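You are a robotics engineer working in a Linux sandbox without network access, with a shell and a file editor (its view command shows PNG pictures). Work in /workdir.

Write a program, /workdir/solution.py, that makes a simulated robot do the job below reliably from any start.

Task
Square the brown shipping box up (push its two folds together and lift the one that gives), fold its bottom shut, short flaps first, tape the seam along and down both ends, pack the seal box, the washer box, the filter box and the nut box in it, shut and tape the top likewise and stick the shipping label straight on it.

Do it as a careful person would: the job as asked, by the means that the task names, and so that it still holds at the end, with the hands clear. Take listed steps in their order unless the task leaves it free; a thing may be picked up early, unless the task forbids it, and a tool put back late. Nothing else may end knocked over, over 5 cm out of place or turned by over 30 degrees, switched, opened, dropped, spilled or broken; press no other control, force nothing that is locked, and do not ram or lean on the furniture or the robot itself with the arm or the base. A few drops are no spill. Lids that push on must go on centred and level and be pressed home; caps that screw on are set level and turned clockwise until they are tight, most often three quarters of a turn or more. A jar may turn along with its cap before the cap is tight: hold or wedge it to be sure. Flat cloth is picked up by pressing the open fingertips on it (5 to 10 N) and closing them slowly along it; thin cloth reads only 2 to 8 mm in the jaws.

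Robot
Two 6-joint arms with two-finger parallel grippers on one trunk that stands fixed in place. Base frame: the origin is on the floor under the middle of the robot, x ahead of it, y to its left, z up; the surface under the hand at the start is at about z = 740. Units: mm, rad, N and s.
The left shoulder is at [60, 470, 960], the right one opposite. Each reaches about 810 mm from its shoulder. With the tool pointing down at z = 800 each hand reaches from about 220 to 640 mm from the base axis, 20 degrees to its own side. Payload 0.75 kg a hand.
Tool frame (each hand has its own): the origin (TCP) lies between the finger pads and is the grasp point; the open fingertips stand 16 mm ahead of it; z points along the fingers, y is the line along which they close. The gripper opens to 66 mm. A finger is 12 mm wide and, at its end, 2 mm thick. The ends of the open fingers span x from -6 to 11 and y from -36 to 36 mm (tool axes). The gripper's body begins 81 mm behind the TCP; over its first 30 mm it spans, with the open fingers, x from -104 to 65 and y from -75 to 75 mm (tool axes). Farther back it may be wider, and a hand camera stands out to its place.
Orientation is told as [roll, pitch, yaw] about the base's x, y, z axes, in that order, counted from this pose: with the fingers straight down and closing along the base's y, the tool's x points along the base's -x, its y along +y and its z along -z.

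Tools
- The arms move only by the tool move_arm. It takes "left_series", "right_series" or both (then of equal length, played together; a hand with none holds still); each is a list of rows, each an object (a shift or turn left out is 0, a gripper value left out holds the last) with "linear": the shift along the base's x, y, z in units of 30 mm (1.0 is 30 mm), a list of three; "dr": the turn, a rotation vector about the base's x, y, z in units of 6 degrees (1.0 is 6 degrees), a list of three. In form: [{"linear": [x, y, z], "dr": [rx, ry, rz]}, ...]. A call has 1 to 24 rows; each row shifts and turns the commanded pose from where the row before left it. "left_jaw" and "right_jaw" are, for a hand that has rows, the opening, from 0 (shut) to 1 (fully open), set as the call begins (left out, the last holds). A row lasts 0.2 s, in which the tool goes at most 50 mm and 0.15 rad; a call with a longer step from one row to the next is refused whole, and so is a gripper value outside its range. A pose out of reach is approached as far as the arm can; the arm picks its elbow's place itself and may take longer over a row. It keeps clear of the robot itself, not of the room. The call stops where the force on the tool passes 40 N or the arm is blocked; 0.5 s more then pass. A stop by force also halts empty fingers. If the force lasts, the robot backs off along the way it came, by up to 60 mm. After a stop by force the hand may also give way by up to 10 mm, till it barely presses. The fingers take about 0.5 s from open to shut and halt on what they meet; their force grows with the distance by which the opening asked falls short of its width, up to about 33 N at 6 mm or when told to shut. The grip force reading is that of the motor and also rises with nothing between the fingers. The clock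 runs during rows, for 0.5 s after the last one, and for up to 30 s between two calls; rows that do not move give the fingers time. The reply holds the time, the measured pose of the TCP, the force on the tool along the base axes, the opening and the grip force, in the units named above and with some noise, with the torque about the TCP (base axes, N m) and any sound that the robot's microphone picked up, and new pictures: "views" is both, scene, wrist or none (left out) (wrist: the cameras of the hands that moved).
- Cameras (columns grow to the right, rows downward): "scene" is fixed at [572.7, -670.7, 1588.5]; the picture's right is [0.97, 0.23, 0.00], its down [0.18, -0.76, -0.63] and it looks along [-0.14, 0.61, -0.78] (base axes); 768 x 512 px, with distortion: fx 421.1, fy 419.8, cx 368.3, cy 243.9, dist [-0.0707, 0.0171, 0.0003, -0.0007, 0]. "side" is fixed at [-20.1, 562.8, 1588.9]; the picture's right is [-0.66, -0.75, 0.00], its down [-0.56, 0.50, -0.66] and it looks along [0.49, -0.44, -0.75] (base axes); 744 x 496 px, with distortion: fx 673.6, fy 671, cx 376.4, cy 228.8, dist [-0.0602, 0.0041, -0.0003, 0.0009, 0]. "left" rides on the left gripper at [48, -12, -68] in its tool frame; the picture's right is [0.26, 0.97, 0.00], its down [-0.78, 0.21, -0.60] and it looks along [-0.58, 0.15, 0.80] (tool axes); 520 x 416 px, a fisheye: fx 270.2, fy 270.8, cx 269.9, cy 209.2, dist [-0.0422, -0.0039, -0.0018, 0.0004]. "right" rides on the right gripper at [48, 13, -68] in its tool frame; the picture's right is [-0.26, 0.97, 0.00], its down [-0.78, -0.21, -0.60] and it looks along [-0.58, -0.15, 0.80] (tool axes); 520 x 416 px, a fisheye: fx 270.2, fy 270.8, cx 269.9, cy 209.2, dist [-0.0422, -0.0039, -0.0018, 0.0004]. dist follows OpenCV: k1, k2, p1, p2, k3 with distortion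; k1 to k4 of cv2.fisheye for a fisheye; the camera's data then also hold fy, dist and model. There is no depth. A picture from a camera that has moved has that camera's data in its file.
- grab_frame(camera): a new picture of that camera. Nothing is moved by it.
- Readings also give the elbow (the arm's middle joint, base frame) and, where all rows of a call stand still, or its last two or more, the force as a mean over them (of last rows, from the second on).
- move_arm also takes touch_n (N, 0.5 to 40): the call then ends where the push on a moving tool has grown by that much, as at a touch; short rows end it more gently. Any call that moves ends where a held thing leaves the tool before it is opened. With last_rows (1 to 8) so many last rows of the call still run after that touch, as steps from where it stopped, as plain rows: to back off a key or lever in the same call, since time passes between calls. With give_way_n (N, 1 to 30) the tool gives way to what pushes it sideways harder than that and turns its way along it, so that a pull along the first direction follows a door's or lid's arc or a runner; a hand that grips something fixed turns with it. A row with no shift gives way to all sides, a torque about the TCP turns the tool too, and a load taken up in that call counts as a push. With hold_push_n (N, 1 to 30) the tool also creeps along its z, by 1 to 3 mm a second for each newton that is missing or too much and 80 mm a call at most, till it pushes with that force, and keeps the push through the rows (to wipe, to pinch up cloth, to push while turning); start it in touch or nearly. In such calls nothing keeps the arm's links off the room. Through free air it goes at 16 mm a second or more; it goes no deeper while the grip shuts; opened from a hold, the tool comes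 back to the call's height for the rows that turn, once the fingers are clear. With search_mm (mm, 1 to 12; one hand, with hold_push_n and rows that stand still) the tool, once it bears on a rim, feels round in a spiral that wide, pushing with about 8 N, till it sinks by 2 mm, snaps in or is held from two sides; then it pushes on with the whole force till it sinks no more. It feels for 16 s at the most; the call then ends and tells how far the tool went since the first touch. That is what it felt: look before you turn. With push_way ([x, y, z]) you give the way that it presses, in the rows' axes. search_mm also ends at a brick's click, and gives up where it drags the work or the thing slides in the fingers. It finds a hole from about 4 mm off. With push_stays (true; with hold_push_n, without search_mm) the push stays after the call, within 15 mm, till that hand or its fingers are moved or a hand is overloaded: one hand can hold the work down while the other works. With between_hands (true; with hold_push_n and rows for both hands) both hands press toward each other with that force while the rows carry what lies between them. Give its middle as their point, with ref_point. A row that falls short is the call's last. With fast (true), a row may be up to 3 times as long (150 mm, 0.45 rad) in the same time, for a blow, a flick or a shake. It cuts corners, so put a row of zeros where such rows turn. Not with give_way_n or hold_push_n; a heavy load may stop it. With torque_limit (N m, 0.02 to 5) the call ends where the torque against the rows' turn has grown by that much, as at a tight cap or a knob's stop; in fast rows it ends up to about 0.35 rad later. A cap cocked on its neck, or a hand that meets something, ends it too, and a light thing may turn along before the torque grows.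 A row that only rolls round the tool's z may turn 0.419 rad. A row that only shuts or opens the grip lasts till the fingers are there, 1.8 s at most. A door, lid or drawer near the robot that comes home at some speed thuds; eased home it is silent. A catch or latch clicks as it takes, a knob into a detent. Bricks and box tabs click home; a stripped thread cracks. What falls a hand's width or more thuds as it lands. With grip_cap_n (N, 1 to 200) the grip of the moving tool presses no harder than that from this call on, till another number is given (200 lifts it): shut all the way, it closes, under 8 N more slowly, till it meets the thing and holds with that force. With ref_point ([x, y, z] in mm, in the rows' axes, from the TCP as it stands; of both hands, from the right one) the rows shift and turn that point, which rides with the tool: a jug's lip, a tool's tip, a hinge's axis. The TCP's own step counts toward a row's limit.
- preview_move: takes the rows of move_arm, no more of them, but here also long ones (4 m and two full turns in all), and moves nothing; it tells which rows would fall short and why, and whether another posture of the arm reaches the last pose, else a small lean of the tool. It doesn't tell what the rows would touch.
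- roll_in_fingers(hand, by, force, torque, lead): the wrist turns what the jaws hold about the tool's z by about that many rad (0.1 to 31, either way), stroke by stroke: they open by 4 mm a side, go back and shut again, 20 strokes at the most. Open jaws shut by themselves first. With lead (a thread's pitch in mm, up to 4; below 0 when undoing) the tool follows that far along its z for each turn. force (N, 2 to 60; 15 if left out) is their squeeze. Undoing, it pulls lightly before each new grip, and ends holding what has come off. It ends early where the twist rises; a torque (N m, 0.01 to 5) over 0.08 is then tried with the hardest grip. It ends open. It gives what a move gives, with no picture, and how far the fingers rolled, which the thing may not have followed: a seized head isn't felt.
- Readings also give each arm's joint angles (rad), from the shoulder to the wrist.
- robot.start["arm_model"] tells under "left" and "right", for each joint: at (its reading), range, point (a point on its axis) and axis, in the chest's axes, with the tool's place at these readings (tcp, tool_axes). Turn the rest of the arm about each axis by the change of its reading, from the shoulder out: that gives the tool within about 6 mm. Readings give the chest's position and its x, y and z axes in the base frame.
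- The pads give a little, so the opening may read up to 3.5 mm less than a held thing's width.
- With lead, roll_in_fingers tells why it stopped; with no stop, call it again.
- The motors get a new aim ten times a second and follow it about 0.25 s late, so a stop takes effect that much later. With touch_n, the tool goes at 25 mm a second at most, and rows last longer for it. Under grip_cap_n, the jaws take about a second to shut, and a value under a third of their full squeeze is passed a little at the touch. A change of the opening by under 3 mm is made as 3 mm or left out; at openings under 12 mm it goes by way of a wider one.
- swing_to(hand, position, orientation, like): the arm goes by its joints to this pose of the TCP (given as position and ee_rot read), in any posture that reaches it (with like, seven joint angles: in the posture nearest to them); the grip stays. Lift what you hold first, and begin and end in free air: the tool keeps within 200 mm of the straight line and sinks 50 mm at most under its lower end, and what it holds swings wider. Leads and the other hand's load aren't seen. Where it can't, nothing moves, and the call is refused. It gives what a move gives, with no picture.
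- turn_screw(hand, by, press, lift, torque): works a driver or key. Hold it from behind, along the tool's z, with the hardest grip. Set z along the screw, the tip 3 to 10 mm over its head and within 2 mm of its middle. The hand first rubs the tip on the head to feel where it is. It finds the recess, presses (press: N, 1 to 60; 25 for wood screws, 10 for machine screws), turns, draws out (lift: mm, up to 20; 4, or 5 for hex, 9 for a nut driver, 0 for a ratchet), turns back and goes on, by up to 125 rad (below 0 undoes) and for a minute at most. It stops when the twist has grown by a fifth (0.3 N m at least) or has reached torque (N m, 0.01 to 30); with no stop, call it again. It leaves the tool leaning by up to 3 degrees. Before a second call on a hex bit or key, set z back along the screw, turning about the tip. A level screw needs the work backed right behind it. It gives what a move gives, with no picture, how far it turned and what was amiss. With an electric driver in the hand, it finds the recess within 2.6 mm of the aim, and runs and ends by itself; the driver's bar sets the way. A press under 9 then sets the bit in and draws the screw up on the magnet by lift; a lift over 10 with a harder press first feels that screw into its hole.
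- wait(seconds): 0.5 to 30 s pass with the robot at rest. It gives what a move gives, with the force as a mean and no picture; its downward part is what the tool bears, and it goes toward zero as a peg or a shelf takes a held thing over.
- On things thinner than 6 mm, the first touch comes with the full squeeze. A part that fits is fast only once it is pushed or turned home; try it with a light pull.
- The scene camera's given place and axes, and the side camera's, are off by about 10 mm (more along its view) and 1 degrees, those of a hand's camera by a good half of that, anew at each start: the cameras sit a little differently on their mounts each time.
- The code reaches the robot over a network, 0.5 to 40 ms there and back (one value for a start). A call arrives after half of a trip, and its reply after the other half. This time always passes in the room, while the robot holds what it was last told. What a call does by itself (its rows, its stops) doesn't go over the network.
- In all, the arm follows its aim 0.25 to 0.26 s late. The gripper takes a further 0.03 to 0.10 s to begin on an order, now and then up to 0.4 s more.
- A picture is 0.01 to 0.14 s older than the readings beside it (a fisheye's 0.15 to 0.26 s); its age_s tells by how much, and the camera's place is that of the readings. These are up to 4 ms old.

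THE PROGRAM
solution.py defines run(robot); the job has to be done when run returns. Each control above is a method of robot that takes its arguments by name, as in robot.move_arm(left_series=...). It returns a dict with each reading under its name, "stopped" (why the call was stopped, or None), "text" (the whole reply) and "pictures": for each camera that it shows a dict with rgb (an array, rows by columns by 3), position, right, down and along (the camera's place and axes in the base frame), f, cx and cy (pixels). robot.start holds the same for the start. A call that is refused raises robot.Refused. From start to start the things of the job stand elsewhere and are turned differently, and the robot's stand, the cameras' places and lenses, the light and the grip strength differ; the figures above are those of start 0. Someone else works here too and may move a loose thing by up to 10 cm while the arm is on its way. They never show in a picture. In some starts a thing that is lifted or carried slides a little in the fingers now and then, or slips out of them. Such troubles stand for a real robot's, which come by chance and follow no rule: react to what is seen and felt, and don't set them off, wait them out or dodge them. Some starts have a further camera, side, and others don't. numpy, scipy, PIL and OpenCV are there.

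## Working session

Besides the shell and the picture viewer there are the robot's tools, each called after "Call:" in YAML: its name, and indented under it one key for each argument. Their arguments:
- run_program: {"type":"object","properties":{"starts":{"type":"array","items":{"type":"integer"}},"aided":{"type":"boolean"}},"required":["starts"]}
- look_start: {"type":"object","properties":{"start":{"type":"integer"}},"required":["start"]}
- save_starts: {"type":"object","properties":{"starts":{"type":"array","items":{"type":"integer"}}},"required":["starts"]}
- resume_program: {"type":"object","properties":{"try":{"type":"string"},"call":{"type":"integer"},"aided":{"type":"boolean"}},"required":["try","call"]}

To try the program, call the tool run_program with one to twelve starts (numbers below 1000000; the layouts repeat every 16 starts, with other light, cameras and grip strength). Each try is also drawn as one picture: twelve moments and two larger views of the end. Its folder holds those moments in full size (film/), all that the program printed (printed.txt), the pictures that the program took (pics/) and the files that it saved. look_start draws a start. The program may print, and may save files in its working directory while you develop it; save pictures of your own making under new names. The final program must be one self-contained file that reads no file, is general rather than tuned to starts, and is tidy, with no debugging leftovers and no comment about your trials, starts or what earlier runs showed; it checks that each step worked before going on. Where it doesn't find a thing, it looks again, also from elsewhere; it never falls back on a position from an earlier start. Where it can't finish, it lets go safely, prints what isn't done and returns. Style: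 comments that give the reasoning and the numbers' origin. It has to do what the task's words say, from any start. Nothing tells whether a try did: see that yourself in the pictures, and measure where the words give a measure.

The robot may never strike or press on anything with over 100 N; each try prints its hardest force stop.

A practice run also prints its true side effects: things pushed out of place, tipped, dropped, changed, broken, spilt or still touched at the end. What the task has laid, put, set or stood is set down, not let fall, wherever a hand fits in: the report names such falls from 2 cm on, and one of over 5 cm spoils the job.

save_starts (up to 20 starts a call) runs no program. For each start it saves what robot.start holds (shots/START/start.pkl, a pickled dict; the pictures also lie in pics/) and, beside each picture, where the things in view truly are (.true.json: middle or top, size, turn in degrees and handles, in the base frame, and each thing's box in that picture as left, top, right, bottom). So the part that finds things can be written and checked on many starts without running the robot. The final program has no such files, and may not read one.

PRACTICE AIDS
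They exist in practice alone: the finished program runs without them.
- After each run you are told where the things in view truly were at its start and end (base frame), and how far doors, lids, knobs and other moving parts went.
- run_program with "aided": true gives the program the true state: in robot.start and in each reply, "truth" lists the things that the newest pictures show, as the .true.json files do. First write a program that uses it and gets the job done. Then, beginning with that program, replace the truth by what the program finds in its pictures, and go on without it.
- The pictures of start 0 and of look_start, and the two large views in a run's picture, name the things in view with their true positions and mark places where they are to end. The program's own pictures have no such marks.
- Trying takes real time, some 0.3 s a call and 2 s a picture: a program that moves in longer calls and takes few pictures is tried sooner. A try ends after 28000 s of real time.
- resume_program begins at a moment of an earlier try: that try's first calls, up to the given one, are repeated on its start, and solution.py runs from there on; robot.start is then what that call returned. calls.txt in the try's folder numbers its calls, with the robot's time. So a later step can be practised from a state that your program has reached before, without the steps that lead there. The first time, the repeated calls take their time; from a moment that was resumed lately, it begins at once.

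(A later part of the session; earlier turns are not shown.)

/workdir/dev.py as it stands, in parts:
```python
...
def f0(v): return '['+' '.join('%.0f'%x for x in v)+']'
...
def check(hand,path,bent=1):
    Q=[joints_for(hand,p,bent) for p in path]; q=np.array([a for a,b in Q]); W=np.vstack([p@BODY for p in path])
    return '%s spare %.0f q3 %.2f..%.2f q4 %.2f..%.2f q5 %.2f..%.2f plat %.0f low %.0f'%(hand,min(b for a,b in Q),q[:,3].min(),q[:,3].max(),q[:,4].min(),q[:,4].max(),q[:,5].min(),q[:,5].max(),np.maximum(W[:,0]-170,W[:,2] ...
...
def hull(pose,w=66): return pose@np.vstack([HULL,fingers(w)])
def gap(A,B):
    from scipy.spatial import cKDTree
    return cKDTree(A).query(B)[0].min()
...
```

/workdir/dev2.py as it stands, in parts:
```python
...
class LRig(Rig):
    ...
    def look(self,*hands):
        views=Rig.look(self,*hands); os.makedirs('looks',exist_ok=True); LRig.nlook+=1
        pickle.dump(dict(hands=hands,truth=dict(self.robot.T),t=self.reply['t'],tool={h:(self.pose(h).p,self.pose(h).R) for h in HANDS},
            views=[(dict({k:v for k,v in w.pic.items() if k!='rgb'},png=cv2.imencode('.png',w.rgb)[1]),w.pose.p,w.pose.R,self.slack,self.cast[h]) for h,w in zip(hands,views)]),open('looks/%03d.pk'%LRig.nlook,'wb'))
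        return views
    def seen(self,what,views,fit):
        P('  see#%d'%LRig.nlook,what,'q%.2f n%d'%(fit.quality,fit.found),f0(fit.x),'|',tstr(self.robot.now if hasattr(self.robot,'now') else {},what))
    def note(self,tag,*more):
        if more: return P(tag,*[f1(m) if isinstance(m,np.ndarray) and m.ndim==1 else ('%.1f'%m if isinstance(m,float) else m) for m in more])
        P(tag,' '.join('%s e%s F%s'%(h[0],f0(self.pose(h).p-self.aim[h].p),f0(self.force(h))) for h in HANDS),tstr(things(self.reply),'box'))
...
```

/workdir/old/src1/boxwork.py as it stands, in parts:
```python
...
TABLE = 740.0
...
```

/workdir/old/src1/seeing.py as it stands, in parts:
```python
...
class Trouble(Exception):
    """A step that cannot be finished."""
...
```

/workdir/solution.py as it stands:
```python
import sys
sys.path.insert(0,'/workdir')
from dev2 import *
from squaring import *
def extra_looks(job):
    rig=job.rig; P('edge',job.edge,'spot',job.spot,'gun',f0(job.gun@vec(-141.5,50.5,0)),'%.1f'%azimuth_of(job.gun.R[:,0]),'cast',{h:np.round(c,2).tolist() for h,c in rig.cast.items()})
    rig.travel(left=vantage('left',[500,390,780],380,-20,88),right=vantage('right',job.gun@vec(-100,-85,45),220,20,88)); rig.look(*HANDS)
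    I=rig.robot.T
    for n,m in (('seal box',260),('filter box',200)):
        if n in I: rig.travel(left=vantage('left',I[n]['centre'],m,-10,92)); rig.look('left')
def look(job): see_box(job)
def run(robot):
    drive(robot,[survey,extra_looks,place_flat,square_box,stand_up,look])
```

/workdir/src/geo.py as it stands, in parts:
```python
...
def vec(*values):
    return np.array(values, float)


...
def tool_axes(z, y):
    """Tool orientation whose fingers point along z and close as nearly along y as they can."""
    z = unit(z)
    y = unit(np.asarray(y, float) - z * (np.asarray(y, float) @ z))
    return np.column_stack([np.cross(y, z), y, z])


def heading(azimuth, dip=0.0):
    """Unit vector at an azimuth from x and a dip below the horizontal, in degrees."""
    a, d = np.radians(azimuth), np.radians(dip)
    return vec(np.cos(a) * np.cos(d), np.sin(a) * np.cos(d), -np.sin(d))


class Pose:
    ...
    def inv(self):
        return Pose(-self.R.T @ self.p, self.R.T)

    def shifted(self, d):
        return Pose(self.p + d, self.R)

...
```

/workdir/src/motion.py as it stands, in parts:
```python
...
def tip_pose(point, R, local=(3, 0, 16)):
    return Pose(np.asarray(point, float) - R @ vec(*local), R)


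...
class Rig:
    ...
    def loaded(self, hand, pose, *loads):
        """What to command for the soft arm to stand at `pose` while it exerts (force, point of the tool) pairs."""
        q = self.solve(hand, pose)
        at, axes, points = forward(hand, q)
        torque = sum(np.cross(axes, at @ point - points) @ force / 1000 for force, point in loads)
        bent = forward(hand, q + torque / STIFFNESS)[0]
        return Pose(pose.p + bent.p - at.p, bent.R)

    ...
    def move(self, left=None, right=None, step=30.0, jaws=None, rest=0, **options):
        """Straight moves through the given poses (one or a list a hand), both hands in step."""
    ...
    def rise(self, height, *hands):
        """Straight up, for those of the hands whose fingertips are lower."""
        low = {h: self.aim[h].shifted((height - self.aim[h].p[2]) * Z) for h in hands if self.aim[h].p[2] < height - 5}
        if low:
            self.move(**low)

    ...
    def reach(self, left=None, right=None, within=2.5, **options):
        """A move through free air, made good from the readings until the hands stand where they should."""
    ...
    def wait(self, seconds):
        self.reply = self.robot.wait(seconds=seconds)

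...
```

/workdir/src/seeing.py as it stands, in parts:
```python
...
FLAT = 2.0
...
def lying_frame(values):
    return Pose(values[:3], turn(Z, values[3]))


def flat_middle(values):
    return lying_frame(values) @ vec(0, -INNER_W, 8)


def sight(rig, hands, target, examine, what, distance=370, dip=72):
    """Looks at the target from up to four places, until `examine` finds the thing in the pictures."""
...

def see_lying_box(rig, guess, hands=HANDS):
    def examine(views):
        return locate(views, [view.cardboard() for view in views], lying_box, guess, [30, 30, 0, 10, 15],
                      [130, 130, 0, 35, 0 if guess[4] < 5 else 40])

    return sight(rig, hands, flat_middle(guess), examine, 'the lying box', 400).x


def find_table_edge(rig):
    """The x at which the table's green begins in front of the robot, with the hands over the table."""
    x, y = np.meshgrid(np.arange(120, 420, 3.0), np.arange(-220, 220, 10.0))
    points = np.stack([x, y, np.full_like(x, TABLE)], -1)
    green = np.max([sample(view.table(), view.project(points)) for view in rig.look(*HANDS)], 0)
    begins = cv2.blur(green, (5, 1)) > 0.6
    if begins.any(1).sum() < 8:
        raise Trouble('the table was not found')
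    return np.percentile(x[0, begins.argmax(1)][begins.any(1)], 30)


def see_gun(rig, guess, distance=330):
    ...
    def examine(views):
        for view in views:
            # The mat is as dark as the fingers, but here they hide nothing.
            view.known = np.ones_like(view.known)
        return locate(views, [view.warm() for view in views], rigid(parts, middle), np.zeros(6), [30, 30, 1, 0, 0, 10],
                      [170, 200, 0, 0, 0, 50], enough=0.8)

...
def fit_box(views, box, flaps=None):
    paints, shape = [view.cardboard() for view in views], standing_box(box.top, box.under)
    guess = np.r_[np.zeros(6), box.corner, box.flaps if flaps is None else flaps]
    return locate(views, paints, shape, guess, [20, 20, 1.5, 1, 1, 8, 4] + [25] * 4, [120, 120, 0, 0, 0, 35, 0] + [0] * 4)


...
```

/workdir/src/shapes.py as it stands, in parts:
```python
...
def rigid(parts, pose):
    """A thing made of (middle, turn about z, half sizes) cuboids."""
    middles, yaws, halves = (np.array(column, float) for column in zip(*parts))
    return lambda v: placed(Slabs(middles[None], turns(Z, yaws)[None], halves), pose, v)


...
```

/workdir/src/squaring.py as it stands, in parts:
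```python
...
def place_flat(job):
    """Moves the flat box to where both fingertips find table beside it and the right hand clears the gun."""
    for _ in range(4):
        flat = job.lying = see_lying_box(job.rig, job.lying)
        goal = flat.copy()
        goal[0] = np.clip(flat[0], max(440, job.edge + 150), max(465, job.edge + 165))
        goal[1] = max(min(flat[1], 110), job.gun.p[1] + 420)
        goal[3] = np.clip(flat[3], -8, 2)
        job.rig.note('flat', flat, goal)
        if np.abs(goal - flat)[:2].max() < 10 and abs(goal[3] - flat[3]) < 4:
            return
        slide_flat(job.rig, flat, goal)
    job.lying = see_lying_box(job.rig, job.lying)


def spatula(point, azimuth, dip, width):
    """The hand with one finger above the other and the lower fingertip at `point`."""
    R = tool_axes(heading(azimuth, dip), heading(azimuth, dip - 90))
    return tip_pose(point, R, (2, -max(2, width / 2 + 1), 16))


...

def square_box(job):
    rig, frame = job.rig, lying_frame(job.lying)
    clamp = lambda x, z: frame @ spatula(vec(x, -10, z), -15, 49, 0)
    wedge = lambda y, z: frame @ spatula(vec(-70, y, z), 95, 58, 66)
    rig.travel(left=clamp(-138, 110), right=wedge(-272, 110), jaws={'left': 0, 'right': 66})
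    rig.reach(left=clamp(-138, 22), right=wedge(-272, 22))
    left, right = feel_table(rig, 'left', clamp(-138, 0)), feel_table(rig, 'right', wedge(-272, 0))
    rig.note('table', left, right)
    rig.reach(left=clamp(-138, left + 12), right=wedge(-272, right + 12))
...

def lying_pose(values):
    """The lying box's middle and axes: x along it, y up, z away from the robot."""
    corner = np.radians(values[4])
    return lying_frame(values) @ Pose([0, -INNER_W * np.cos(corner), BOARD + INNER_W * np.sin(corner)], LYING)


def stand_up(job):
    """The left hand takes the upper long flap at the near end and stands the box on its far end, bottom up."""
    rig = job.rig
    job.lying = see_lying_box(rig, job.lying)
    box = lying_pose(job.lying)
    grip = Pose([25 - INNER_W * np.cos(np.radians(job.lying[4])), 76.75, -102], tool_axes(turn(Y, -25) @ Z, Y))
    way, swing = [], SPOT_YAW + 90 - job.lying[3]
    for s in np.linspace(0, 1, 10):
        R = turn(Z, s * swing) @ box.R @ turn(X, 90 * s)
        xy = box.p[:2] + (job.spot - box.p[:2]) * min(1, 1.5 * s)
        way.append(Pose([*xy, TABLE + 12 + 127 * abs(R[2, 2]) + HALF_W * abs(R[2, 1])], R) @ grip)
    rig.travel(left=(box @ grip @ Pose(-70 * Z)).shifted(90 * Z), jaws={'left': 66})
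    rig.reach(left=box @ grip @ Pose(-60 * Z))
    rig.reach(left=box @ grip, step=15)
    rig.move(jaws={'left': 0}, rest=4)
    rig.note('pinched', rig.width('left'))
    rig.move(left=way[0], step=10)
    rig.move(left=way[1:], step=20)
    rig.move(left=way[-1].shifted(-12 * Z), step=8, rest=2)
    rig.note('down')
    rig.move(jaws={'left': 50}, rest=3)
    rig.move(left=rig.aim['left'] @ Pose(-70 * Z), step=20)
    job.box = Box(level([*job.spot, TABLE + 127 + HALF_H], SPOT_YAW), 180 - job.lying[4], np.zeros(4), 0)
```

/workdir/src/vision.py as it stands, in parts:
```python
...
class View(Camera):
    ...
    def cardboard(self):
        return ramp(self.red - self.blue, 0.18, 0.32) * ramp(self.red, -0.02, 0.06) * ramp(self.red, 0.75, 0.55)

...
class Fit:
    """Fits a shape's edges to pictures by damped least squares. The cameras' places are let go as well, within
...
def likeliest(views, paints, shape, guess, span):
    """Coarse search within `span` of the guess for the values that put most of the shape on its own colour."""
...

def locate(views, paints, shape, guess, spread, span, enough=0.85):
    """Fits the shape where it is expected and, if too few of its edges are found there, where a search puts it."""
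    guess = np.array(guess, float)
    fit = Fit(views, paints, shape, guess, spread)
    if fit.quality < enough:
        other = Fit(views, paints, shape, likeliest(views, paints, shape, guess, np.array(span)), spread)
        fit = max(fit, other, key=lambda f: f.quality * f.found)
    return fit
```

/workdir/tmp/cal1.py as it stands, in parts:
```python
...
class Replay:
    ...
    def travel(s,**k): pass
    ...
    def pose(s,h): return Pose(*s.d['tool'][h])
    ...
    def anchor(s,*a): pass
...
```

View /workdir/tmp/v.png

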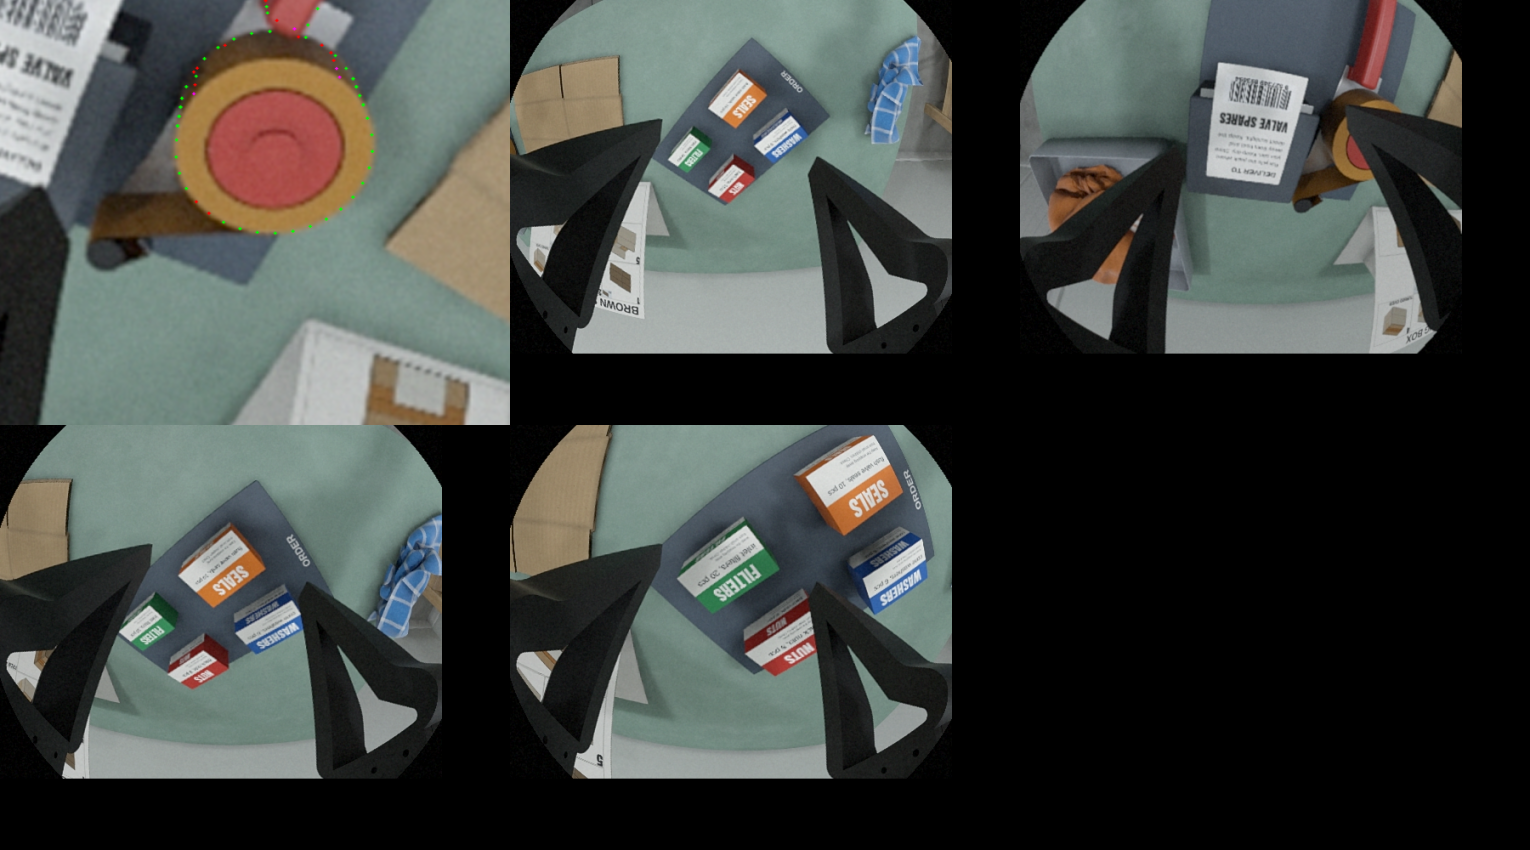

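```bash
cd /workdir; python3 - <<'E'
p='src/squaring.py'; s=open(p).read()
a=s.index('def spatula'); b=s.index('def lying_pose')
s=s[:a]+'''def spatula(point, azimuth, dip, width, way=1):
    """The hand with one finger above the other and the lower fingertip at `point`."""
    R = tool_axes(heading(azimuth, dip), way * heading(azimuth, dip - 90))
    return tip_pose(point, R, (3, -way * max(2, width / 2 + 1), 16))


def clamp_pose(frame, x, z):
    return frame @ spatula(vec(x, -20, z), -15, 47, 0, -1)


def wedge_pose(frame, y, z):
    return frame @ spatula(vec(-70, y, z), 95, 58, 66)


def lifting_pose(frame, angle, shut):
    """The right fingertip on the end wall, which turns up about the fold between the two lower panels."""
    a = np.radians(angle)
    radius = 125 if shut else np.interp(angle, [0, 30, 80], [145, 144, 138])
    point = vec(np.interp(angle, [10, 60], [-70, -40]), -INNER_L - radius * np.cos(a) - 3 * np.sin(a),
                2 + radius * np.sin(a) - 3 * min(0, np.cos(a)))
    return frame @ spatula(point, np.interp(angle, [60, 130], [95, 82]), np.interp(angle, [10, 50], [58, 47]), 0 if shut else 66)


def close_look(job, hand):
    """The lying box as this hand's own camera sees it from where it is, which takes the arm's last errors out."""
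    views = job.rig.look(hand)
    fit = Fit(views, [views[0].cardboard()], lying_box, job.lying, [10, 10, 4, 3, 0], reaches=(30, 20, 12, 6, 4, 3))
    job.rig.seen('the lying box ' + hand, views, fit)
    return lying_frame(fit.x if fit.quality > 0.6 else job.lying)


def press_down(rig, hand, pose, force):
    """Presses the fingertip on what lies at `pose`; returns how much higher it has come to rest."""
    rig.move(**{hand: rig.loaded(hand, pose, (-force * Z, TIP)).shifted(-3 * Z)}, step=4)
    return rig.pose(hand).p[2] - pose.p[2]


def clamp_flap(job):
    """The lower long flap stands out 4 mm from under the short flap above it. The left fingertip comes in at the
    height of the gap between the two until it nudges the box, and presses on that ledge. Returns the height of the
    hand with the tip on the bare table, or None."""
    rig = job.rig
    for height in (5.5, 7.0, 4.5):
        rig.reach(left=clamp_pose(lying_frame(job.lying), -150, 30))
        frame = close_look(job, 'left')
        rig.reach(left=clamp_pose(frame, -145, 10), step=10)
        frame = frame.shifted(press_down(rig, 'left', clamp_pose(frame, -145, 0), 8) * Z)
        rig.note('table', frame.p)
        rig.move(left=clamp_pose(frame, -145, 12), step=6)
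        for x in (-135, -128, -122):
            rig.reach(left=clamp_pose(frame, x, height), within=1.0, step=4)
            rig.note('  in', frame.inv() @ (rig.pose('left') @ vec(3, 2, 16)))
        rest = press_down(rig, 'left', clamp_pose(frame, -120, 0), 9)
        rig.note('  rest', frame.inv() @ (rig.pose('left') @ vec(3, 2, 16)))
        rig.note('clamped')
        if 1.8 < rest < 6.5:
            return clamp_pose(frame, 0, 0).p[2]
        release_flap(rig, frame)
    return None


def release_flap(rig, frame):
    rig.move(left=rig.pose('left').shifted(3 * Z), step=5)
    rig.move(left=rig.aim['left'].shifted(frame.R @ vec(-25, 0, 20)), step=10)
    rig.anchor('left')


def swing_wall(rig, frame, start, end, shut):
    angles = np.linspace(start, end, int(abs(end - start) / 8) + 2)[1:]
    return rig.move(right=[lifting_pose(frame, a, shut) for a in angles], step=12)


def lift_fold(job, floor):
    """The right finger's pad presses against the right fold, which lies 5 mm over the table, and carries it up."""
    rig = job.rig
    rig.reach(right=wedge_pose(lying_frame(job.lying), -285, 30))
    frame = close_look(job, 'right')
    rig.reach(right=wedge_pose(frame, -278, 10), step=10)
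    frame = frame.shifted(press_down(rig, 'right', wedge_pose(frame, -278, 0), 6) * Z)
    rig.note('table', frame.p)
    rig.move(right=wedge_pose(frame, -278, 8), step=6)
    for y in (-268, -257):
        rig.reach(right=wedge_pose(frame, y, 2.5), within=1.5, step=5)
    rig.note('  in', frame.inv() @ (rig.pose('right') @ vec(3, -34, 16)))
    for start, end in ((0, 20), (20, 40), (40, 65), (65, 100)):
        stop = swing_wall(rig, frame, start, end, False)
        rig.note('lifted %d left %.1f' % (end, rig.pose('left').p[2] - floor))
        if stop or rig.pose('left').p[2] < floor + 1.2:
            break
    else:
        rig.wait(10)
    back = end - 15 if end == 100 else 5
    swing_wall(rig, frame, end, back, False)
    rig.move(right=rig.aim['right'].shifted(frame.R @ vec(0, -110 if end == 100 else -30, 30)), step=12)


def overfold(job, depth):
    """The creases spring back by about 45 degrees, so the shut fingertips lay the wall over by that much too far."""
    rig, frame, corner = job.rig, lying_frame(job.lying), job.lying[4]
    start = lifting_pose(frame, corner - 14, True)
    rig.travel(right=start.shifted(frame.R @ vec(0, -40, 60)), jaws={'right': 0})
    rig.reach(right=[start.shifted(frame.R @ vec(0, -25, 0)), start])
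    if not swing_wall(rig, frame, corner - 14, depth, True):
        rig.note('deep')
        rig.wait(20)
    swing_wall(rig, frame, depth, 60, True)


def see_corner(job, hands):
    job.rig.rise(TABLE + 220, *hands)
    job.lying = see_lying_box(job.rig, job.lying, hands)
    return job.lying[4]


def square_box(job):
    rig, depth = job.rig, 135
    for _ in range(4):
        if job.lying[4] < 25:
            place_flat(job)
        frame = lying_frame(job.lying)
        rig.travel(left=clamp_pose(frame, -160, 130), right=wedge_pose(frame, -285, 130), jaws={'left': 0, 'right': 66})
        floor = clamp_flap(job)
        if floor and job.lying[4] < 25:
            lift_fold(job, floor)
        for _ in range(3):
            if not floor or rig.pose('left').p[2] < floor + 1.2 or not 25 < see_corner(job, ['right']) < 85:
                break
            depth = 135 if job.lying[4] < 65 else min(150, depth + 90 - job.lying[4])
            overfold(job, depth)
        release_flap(rig, frame)
        if see_corner(job, HANDS) > 82:
            return
    raise Trouble('the box could not be squared up')


'''+s[b:]
s=s.replace("""    job.lying = see_lying_box(rig, job.lying)
    box = lying_pose""","    box = lying_pose")
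s=s.replace("max(440, job.edge + 150), max(465, job.edge + 165)","max(445, job.edge + 160), max(465, job.edge + 170)")
open(p,'w').write(s)
p='src/seeing.py'; s=open(p).read()
a=s.index('def see_lying_box'); b=s.index('def find_table_edge')
s=s[:a]+'''def see_lying_box(rig, guess, hands=HANDS):
    def examine(views):
        paints = [view.cardboard() for view in views]
        guesses = [np.r_[guess[:4], corner] for corner in (guess[4], 88, 48, FLAT, 68, 25)]
        return locate(views, paints, lying_box, guesses, [30, 30, 0, 10, 15], [130, 130, 0, 35, 0])

    return sight(rig, hands, flat_middle(guess), examine, 'the lying box', 400).x


'''+s[b:]
s=s.replace("rigid(parts, middle), np.zeros(6),","rigid(parts, middle), [np.zeros(6)],").replace("shape, guess, [20, 20, 1.5","shape, [guess], [20, 20, 1.5")
open(p,'w').write(s)
p='src/vision.py'; s=open(p).read()
a=s.index('def locate')
s=s[:a]+'''def locate(views, paints, shape, guesses, spread, span, enough=0.85):
    """Fits the shape as it is expected and, while too few of its edges are found, where a search puts it."""
    fits = []
    for search in (False, True):
        for guess in guesses:
            start = likeliest(views, paints, shape, np.array(guess, float), np.array(span)) if search else guess
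            fits.append(Fit(views, paints, shape, start, spread))
            if fits[-1].quality >= enough:
                return fits[-1]
    return max(fits, key=lambda fit: fit.quality * fit.found)
'''
open(p,'w').write(s)
p='solution.py'; s=open(p).read()
s=s.replace("place_flat,square_box","square_box"); open(p,'w').write(s)
E
cat > tmp/a.py <<'E'
from dev2 import *
from squaring import *
for x,yaw in ((445,-8),(445,2),(465,0)):
  for y in (-20,130):
    F=lying_frame(vec(x,y,740,yaw))
    print(x,yaw,y,check('left',[clamp_pose(F,-145,0),clamp_pose(F,-150,30),clamp_pose(F,-160,130)]),check('right',[lifting_pose(F,a,True) for a in range(30,150,10)]))
F=Pose([0,0,0]); L=hull(clamp_pose(F,-122,3),0)
print('front',L[L[:,2]>30][:,0].max(),[round(gap(L,hull(lifting_pose(F,a,s),0 if s else 66))) for s in (0,1) for a in (30,60,90,110,135,150)])
E
./py tmp/a.py
```

```text
445 -8 -20 left spare 159 q3 -1.31..-0.97 q4 0.60..0.74 q5 -3.08..-2.68 plat -9 low 761 right spare 178 q3 1.13..1.20 q4 0.37..0.73 q5 -0.58..0.03 plat 120 low 837
445 -8 130 left spare 301 q3 -2.00..-1.27 q4 0.55..0.57 q5 -2.79..-1.99 plat -9 low 761 right spare 62 q3 0.49..1.16 q4 0.47..0.58 q5 -0.17..0.89 plat 120 low 837
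445 2 -20 left spare 113 q3 -1.07..-0.88 q4 0.79..0.95 q5 -3.06..-2.79 plat -12 low 761 right spare 165 q3 0.95..1.11 q4 0.55..0.93 q5 -0.56..-0.07 plat 163 low 837
445 2 130 left spare 257 q3 -1.58..-1.11 q4 0.63..0.74 q5 -2.79..-2.22 plat -12 low 761 right spare 56 q3 0.66..1.00 q4 0.61..0.81 q5 -0.21..0.58 plat 163 low 837
465 0 -20 left spare 118 q3 -1.11..-0.89 q4 0.73..0.89 q5 -3.10..-2.81 plat 8 low 761 right spare 153 q3 0.95..1.07 q4 0.55..0.92 q5 -0.53..-0.02 plat 177 low 837
465 0 130 left spare 259 q3 -1.69..-1.15 q4 0.59..0.68 q5 -2.82..-2.20 plat 8 low 761 right spare 45 q3 0.62..1.00 q4 0.63..0.80 q5 -0.17..0.65 plat 177 low 837
front -125.5514914232973 [157, 139, 113, 96, 53, 29, 183, 166, 119, 96, 51, 29]
```

```bash
cd /workdir; cat > tmp/a.py <<'E'
from dev2 import *
from squaring import *
for az in (0,-15,-30):
 for dip in (47,49,51):
  out=[]
  for x,yaw in ((445,-8),(455,2),(465,0)):
    F=lying_frame(vec(x,50,740,yaw)); W=hull(F@spatula(vec(-140,-20,0),az,dip,0),0); out.append(np.maximum(W[:,0]-170,W[:,2]-833).min())
  L=hull(spatula(vec(-122,-20,3),az,dip,0),0)
  print(az,dip,f0(out),'front %.0f'%L[L[:,2]>30][:,0].max())
E
./py tmp/a.py
```

```text
0 47 [-6 8 18] front -130
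0 49 [-4 9 19] front -128
0 51 [-2 11 21] front -123
-15 47 [-10 3 6] front -127
-15 49 [-7 8 10] front -123
-15 51 [-4 10 15] front -119
-30 47 [-17 -5 -2] front -122
-30 49 [-13 -2 2] front -118
-30 51 [-10 1 5] front -115
```

```bash
cd /workdir; python3 - <<'E'
p='src/squaring.py'; s=open(p).read()
s=s.replace('''def spatula(point, azimuth, dip, width, way=1):''','''def spatula(point, azimuth, dip, width):''')
s=s.replace("way * heading(azimuth, dip - 90)","heading(azimuth, dip - 90)").replace("-way * max(2","-max(2").replace("-15, 47, 0, -1)","-10, 48, 0)").replace("vec(3, 2, 16)","vec(3, -2, 16)")
s=s.replace("np.clip(flat[0], max(445, job.edge + 160), max(465, job.edge + 170))","np.clip(flat[0], 466, 480)").replace("np.clip(flat[3], -8, 2)","np.clip(flat[3], -3, 2)").replace("max() < 10 and abs(goal[3] - flat[3]) < 4","max() < 8 and abs(goal[3] - flat[3]) < 3")
open(p,'w').write(s)
E
```

```text
(no output)
```

Call:
run_program:
  starts: [0]
  aided: true

```text
start 0: the program ran to its end; ended at 196 s after 137 calls; force stops 0; side effects: none; picture: runs/067_start0/film.png
truly, at the start (base frame, mm): brown shipping box middle [438.0, 69.0, 742.0], turned -101.0 degrees; seal box middle [442.0, 400.0, 764.0], turned -44.0 degrees; brown shipping box inside top [394.0, 78.0, 818.0], turned -101.0 degrees; washer box middle [513.0, 470.0, 766.0], turned -49.0 degrees; filter box middle [533.0, 307.0, 763.0], turned -47.0 degrees; nut box middle [604.0, 377.0, 765.0], turned -43.0 degrees; shipping label middle [439.0, -465.0, 821.0], turned -94.0 degrees; order board middle [519.0, 392.0, 743.0], turned -136.0 degrees; brown shipping box back bottom flap middle [321.0, -60.0, 751.0], turned to 0.0 degrees (shut 90.0, open 0.0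); brown shipping box back wall middle [408.0, -78.0, 751.0], turned to 178.0 degrees (shut 90.0, open 0.0); brown shipping box front bottom flap middle [351.0, 87.0, 742.0], turned to 0.0 degrees (shut 90.0, open 0.0); brown shipping box right wall middle [401.0, -113.0, 744.0], turned to 2.0 degrees (shut 90.0, open 0.0); brown shipping box left bottom flap middle [362.0, 120.0, 748.0], turned to 0.0 degrees (shut 90.0, open 0.0); brown shipping box left wall middle [445.0, 103.0, 748.0], turned to 2.0 degrees (shut 90.0, open 0.0); brown shipping box back top flap middle [495.0, -96.0, 751.0], turned to 0.0 degrees (shut 90.0, open 0.0); brown shipping box left top flap middle [528.0, 87.0, 748.0], turned to 0.0 degrees (shut 90.0, open 0.0)
truly, at the end (base frame, mm): brown shipping box middle [320.0, -75.0, 866.0], turned -48.0 degrees; seal box middle [442.0, 400.0, 764.0], turned -44.0 degrees; brown shipping box inside top [377.0, -23.0, 911.0], turned -48.0 degrees; washer box middle [513.0, 470.0, 766.0], turned -49.0 degrees; filter box middle [533.0, 307.0, 763.0], turned -47.0 degrees; nut box middle [604.0, 377.0, 765.0], turned -43.0 degrees; shipping label middle [439.0, -465.0, 821.0], turned -94.0 degrees; brown shipping box left bottom flap middle [303.0, 59.0, 951.0], turned to 0.3 degrees (shut 90.0, open 0.0); brown shipping box front bottom flap middle [319.0, -75.0, 955.0], turned to -1.2 degrees (shut 90.0, open 0.0); brown shipping box back bottom flap middle [436.0, 27.0, 955.0], turned to -1.4 degrees (shut 90.0, open 0.0); brown shipping box right bottom flap middle [452.0, -107.0, 951.0], turned to 0.5 degrees (shut 90.0, open 0.0); brown shipping box left wall middle [303.0, 59.0, 866.0], turned to 89.1 degrees (shut 90.0, open 0.0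); brown shipping box back wall middle [435.0, 27.0, 866.0], turned to 90.9 degrees (shut 90.0, open 0.0); brown shipping box right wall middle [453.0, -107.0, 866.0], turned to 89.1 degrees (shut 90.0, open 0.0); brown shipping box left top flap middle [303.0, 59.0, 782.0], turned to 0.0 degrees (shut 90.0, open 0.0); brown shipping box front top flap middle [321.0, -74.0, 778.0], turned to 2.7 degrees (shut 90.0, open 0.0)
truly, parts that move: brown shipping box back bottom flap turns from 90 (shut) to 0 (open) degrees: 0 at the start, -6.6 to 0.8 on the way, -1.4 at the end; brown shipping box back wall turns from 90 (shut) to 0 (open) degrees: 178 at the start, 45 to 178 on the way, 90.9 at the end; brown shipping box front bottom flap turns from 90 (shut) to 0 (open) degrees: 0 at the start, -14.7 to 0.1 on the way, -1.2 at the end; brown shipping box right wall turns from 90 (shut) to 0 (open) degrees: 2 at the start, 2 to 135 on the way, 89.1 at the end; brown shipping box left bottom flap turns from 90 (shut) to 0 (open) degrees: 0 at the start, 0 to 0.3 on the way, 0.3 at the end; brown shipping box left wall turns from 90 (shut) to 0 (open) degrees: 2 at the start, 2 to 135 on the way, 89.1 at the end; brown shipping box back top flap turns from 90 (shut) to 0 (open) degrees: 0 at the start, 0 to 0.3 on the way, 0.3 at the end; brown shipping box left top flap turns from 90 (shut) to 0 (open) degrees: 0 at the start, 0 to 0 on the way, 0 at the end
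```

```bash
cd /workdir; ./last
```

```text
== 067_start0  (137 calls)
=== survey t1 n1
  see#1 the flat box q0.98 n253 [435 66 740 -13 2] | [438 69 742] y-101.0 t0 c2 
calibration n 8 chi 0.59 max 2.0 [array([ 0.7, -0.3,  0.2,  0. , -2.4,  2.1]), array([-0.6, -0.1,  0. , -0. ,  0.8, -0.9])] [442.5 63.7 740.0 -12.2 2.0]
  see#7 the tape gun q0.80 n73 [-38 -1 0 0 0 -5] | 
=== extra_looks t30 n28
edge 216.0 spot [380. -45.] gun [410 -331 775] -5.2 cast {'left': [-0.04, 0.08], 'right': [-0.04, 0.07]}
=== square_box t40 n39
  see#11 the lying box q0.96 n245 [443 65 740 -12 2] | [438 69 742] y-101.0 t0 c2 
flat [443.2 64.9 740.0 -12.2 2.3] [466.0 64.9 740.0 -3.0 2.3]
  see#12 the lying box q0.95 n209 [478 66 740 -4 1] | [472 71 742] y-94.0 t0 c2 
flat [477.5 65.6 740.0 -4.0 1.4] [477.5 65.6 740.0 -3.0 1.4]
  see#13 the lying box left q0.87 n46 [475 64 741 -4 1] | [] yNone tNone c2 
table [475.2 64.3 738.7]
  in [-137.0 -19.4 4.3]
  in [-127.6 -20.8 5.7]
  in [-121.6 -20.1 4.7]
  rest [-120.9 -19.1 3.2]
clamped l e[4 -9 23] F[-5 3 23] r e[-1 1 -0] F[-0 -0 1] [] yNone tNone c2 
  see#14 the lying box right q0.84 n103 [480 65 741 -5 1] | [] yNone tNone c2 
table [480.1 64.7 740.7]
  in [-70.6 -256.4 2.1]
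lifted 20 left 3.0 l e[5 -9 22] F[-2 3 22] r e[-1 -1 -4] F[-3 -2 -6] [] yNone tNone c20 
lifted 40 left 3.0 l e[6 -9 22] F[-3 4 22] r e[2 -1 -6] F[-1 -1 -5] [] yNone tNone c39 
lifted 65 left 2.9 l e[9 -7 22] F[0 -0 20] r e[0 2 -1] F[-11 -9 3] [] yNone tNone c64 fb=-2
lifted 100 left 2.8 l e[10 -7 22] F[-1 0 19] r e[8 -2 -4] F[-8 -9 0] [] yNone tNone c97 
  see#15 the lying box q0.79 n93 [485 75 740 -2 48] | [] yNone tNone c48 
deep l e[11 -6 22] F[1 2 19] r e[7 -5 -1] F[-11 -16 7] [] yNone tNone c135 
  see#16 the lying box q0.85 n109 [486 78 740 -1 93] | [481 82 742] y-91.0 t0 c93 
  see#17 the lying box q0.80 n142 [486 78 740 -2 92] | [481 84 742] y-91.0 t0 c92 
=== stand_up t170 n119
pinched 2.3
down l e[-3 -5 6] F[-1 -1 8] r e[6 5 4] F[-0 0 -1] [316 -91 862] y-34.0 t85 c84 bb=-4 fb=-15
=== look t191 n131
  see#18 the box q0.92 n217 [-8 15 -1 0 -0 -16 91 1 3 -1 2] | [320 -75 866] y-48.0 t90 c89 ft=3
=== end t196 n137
```

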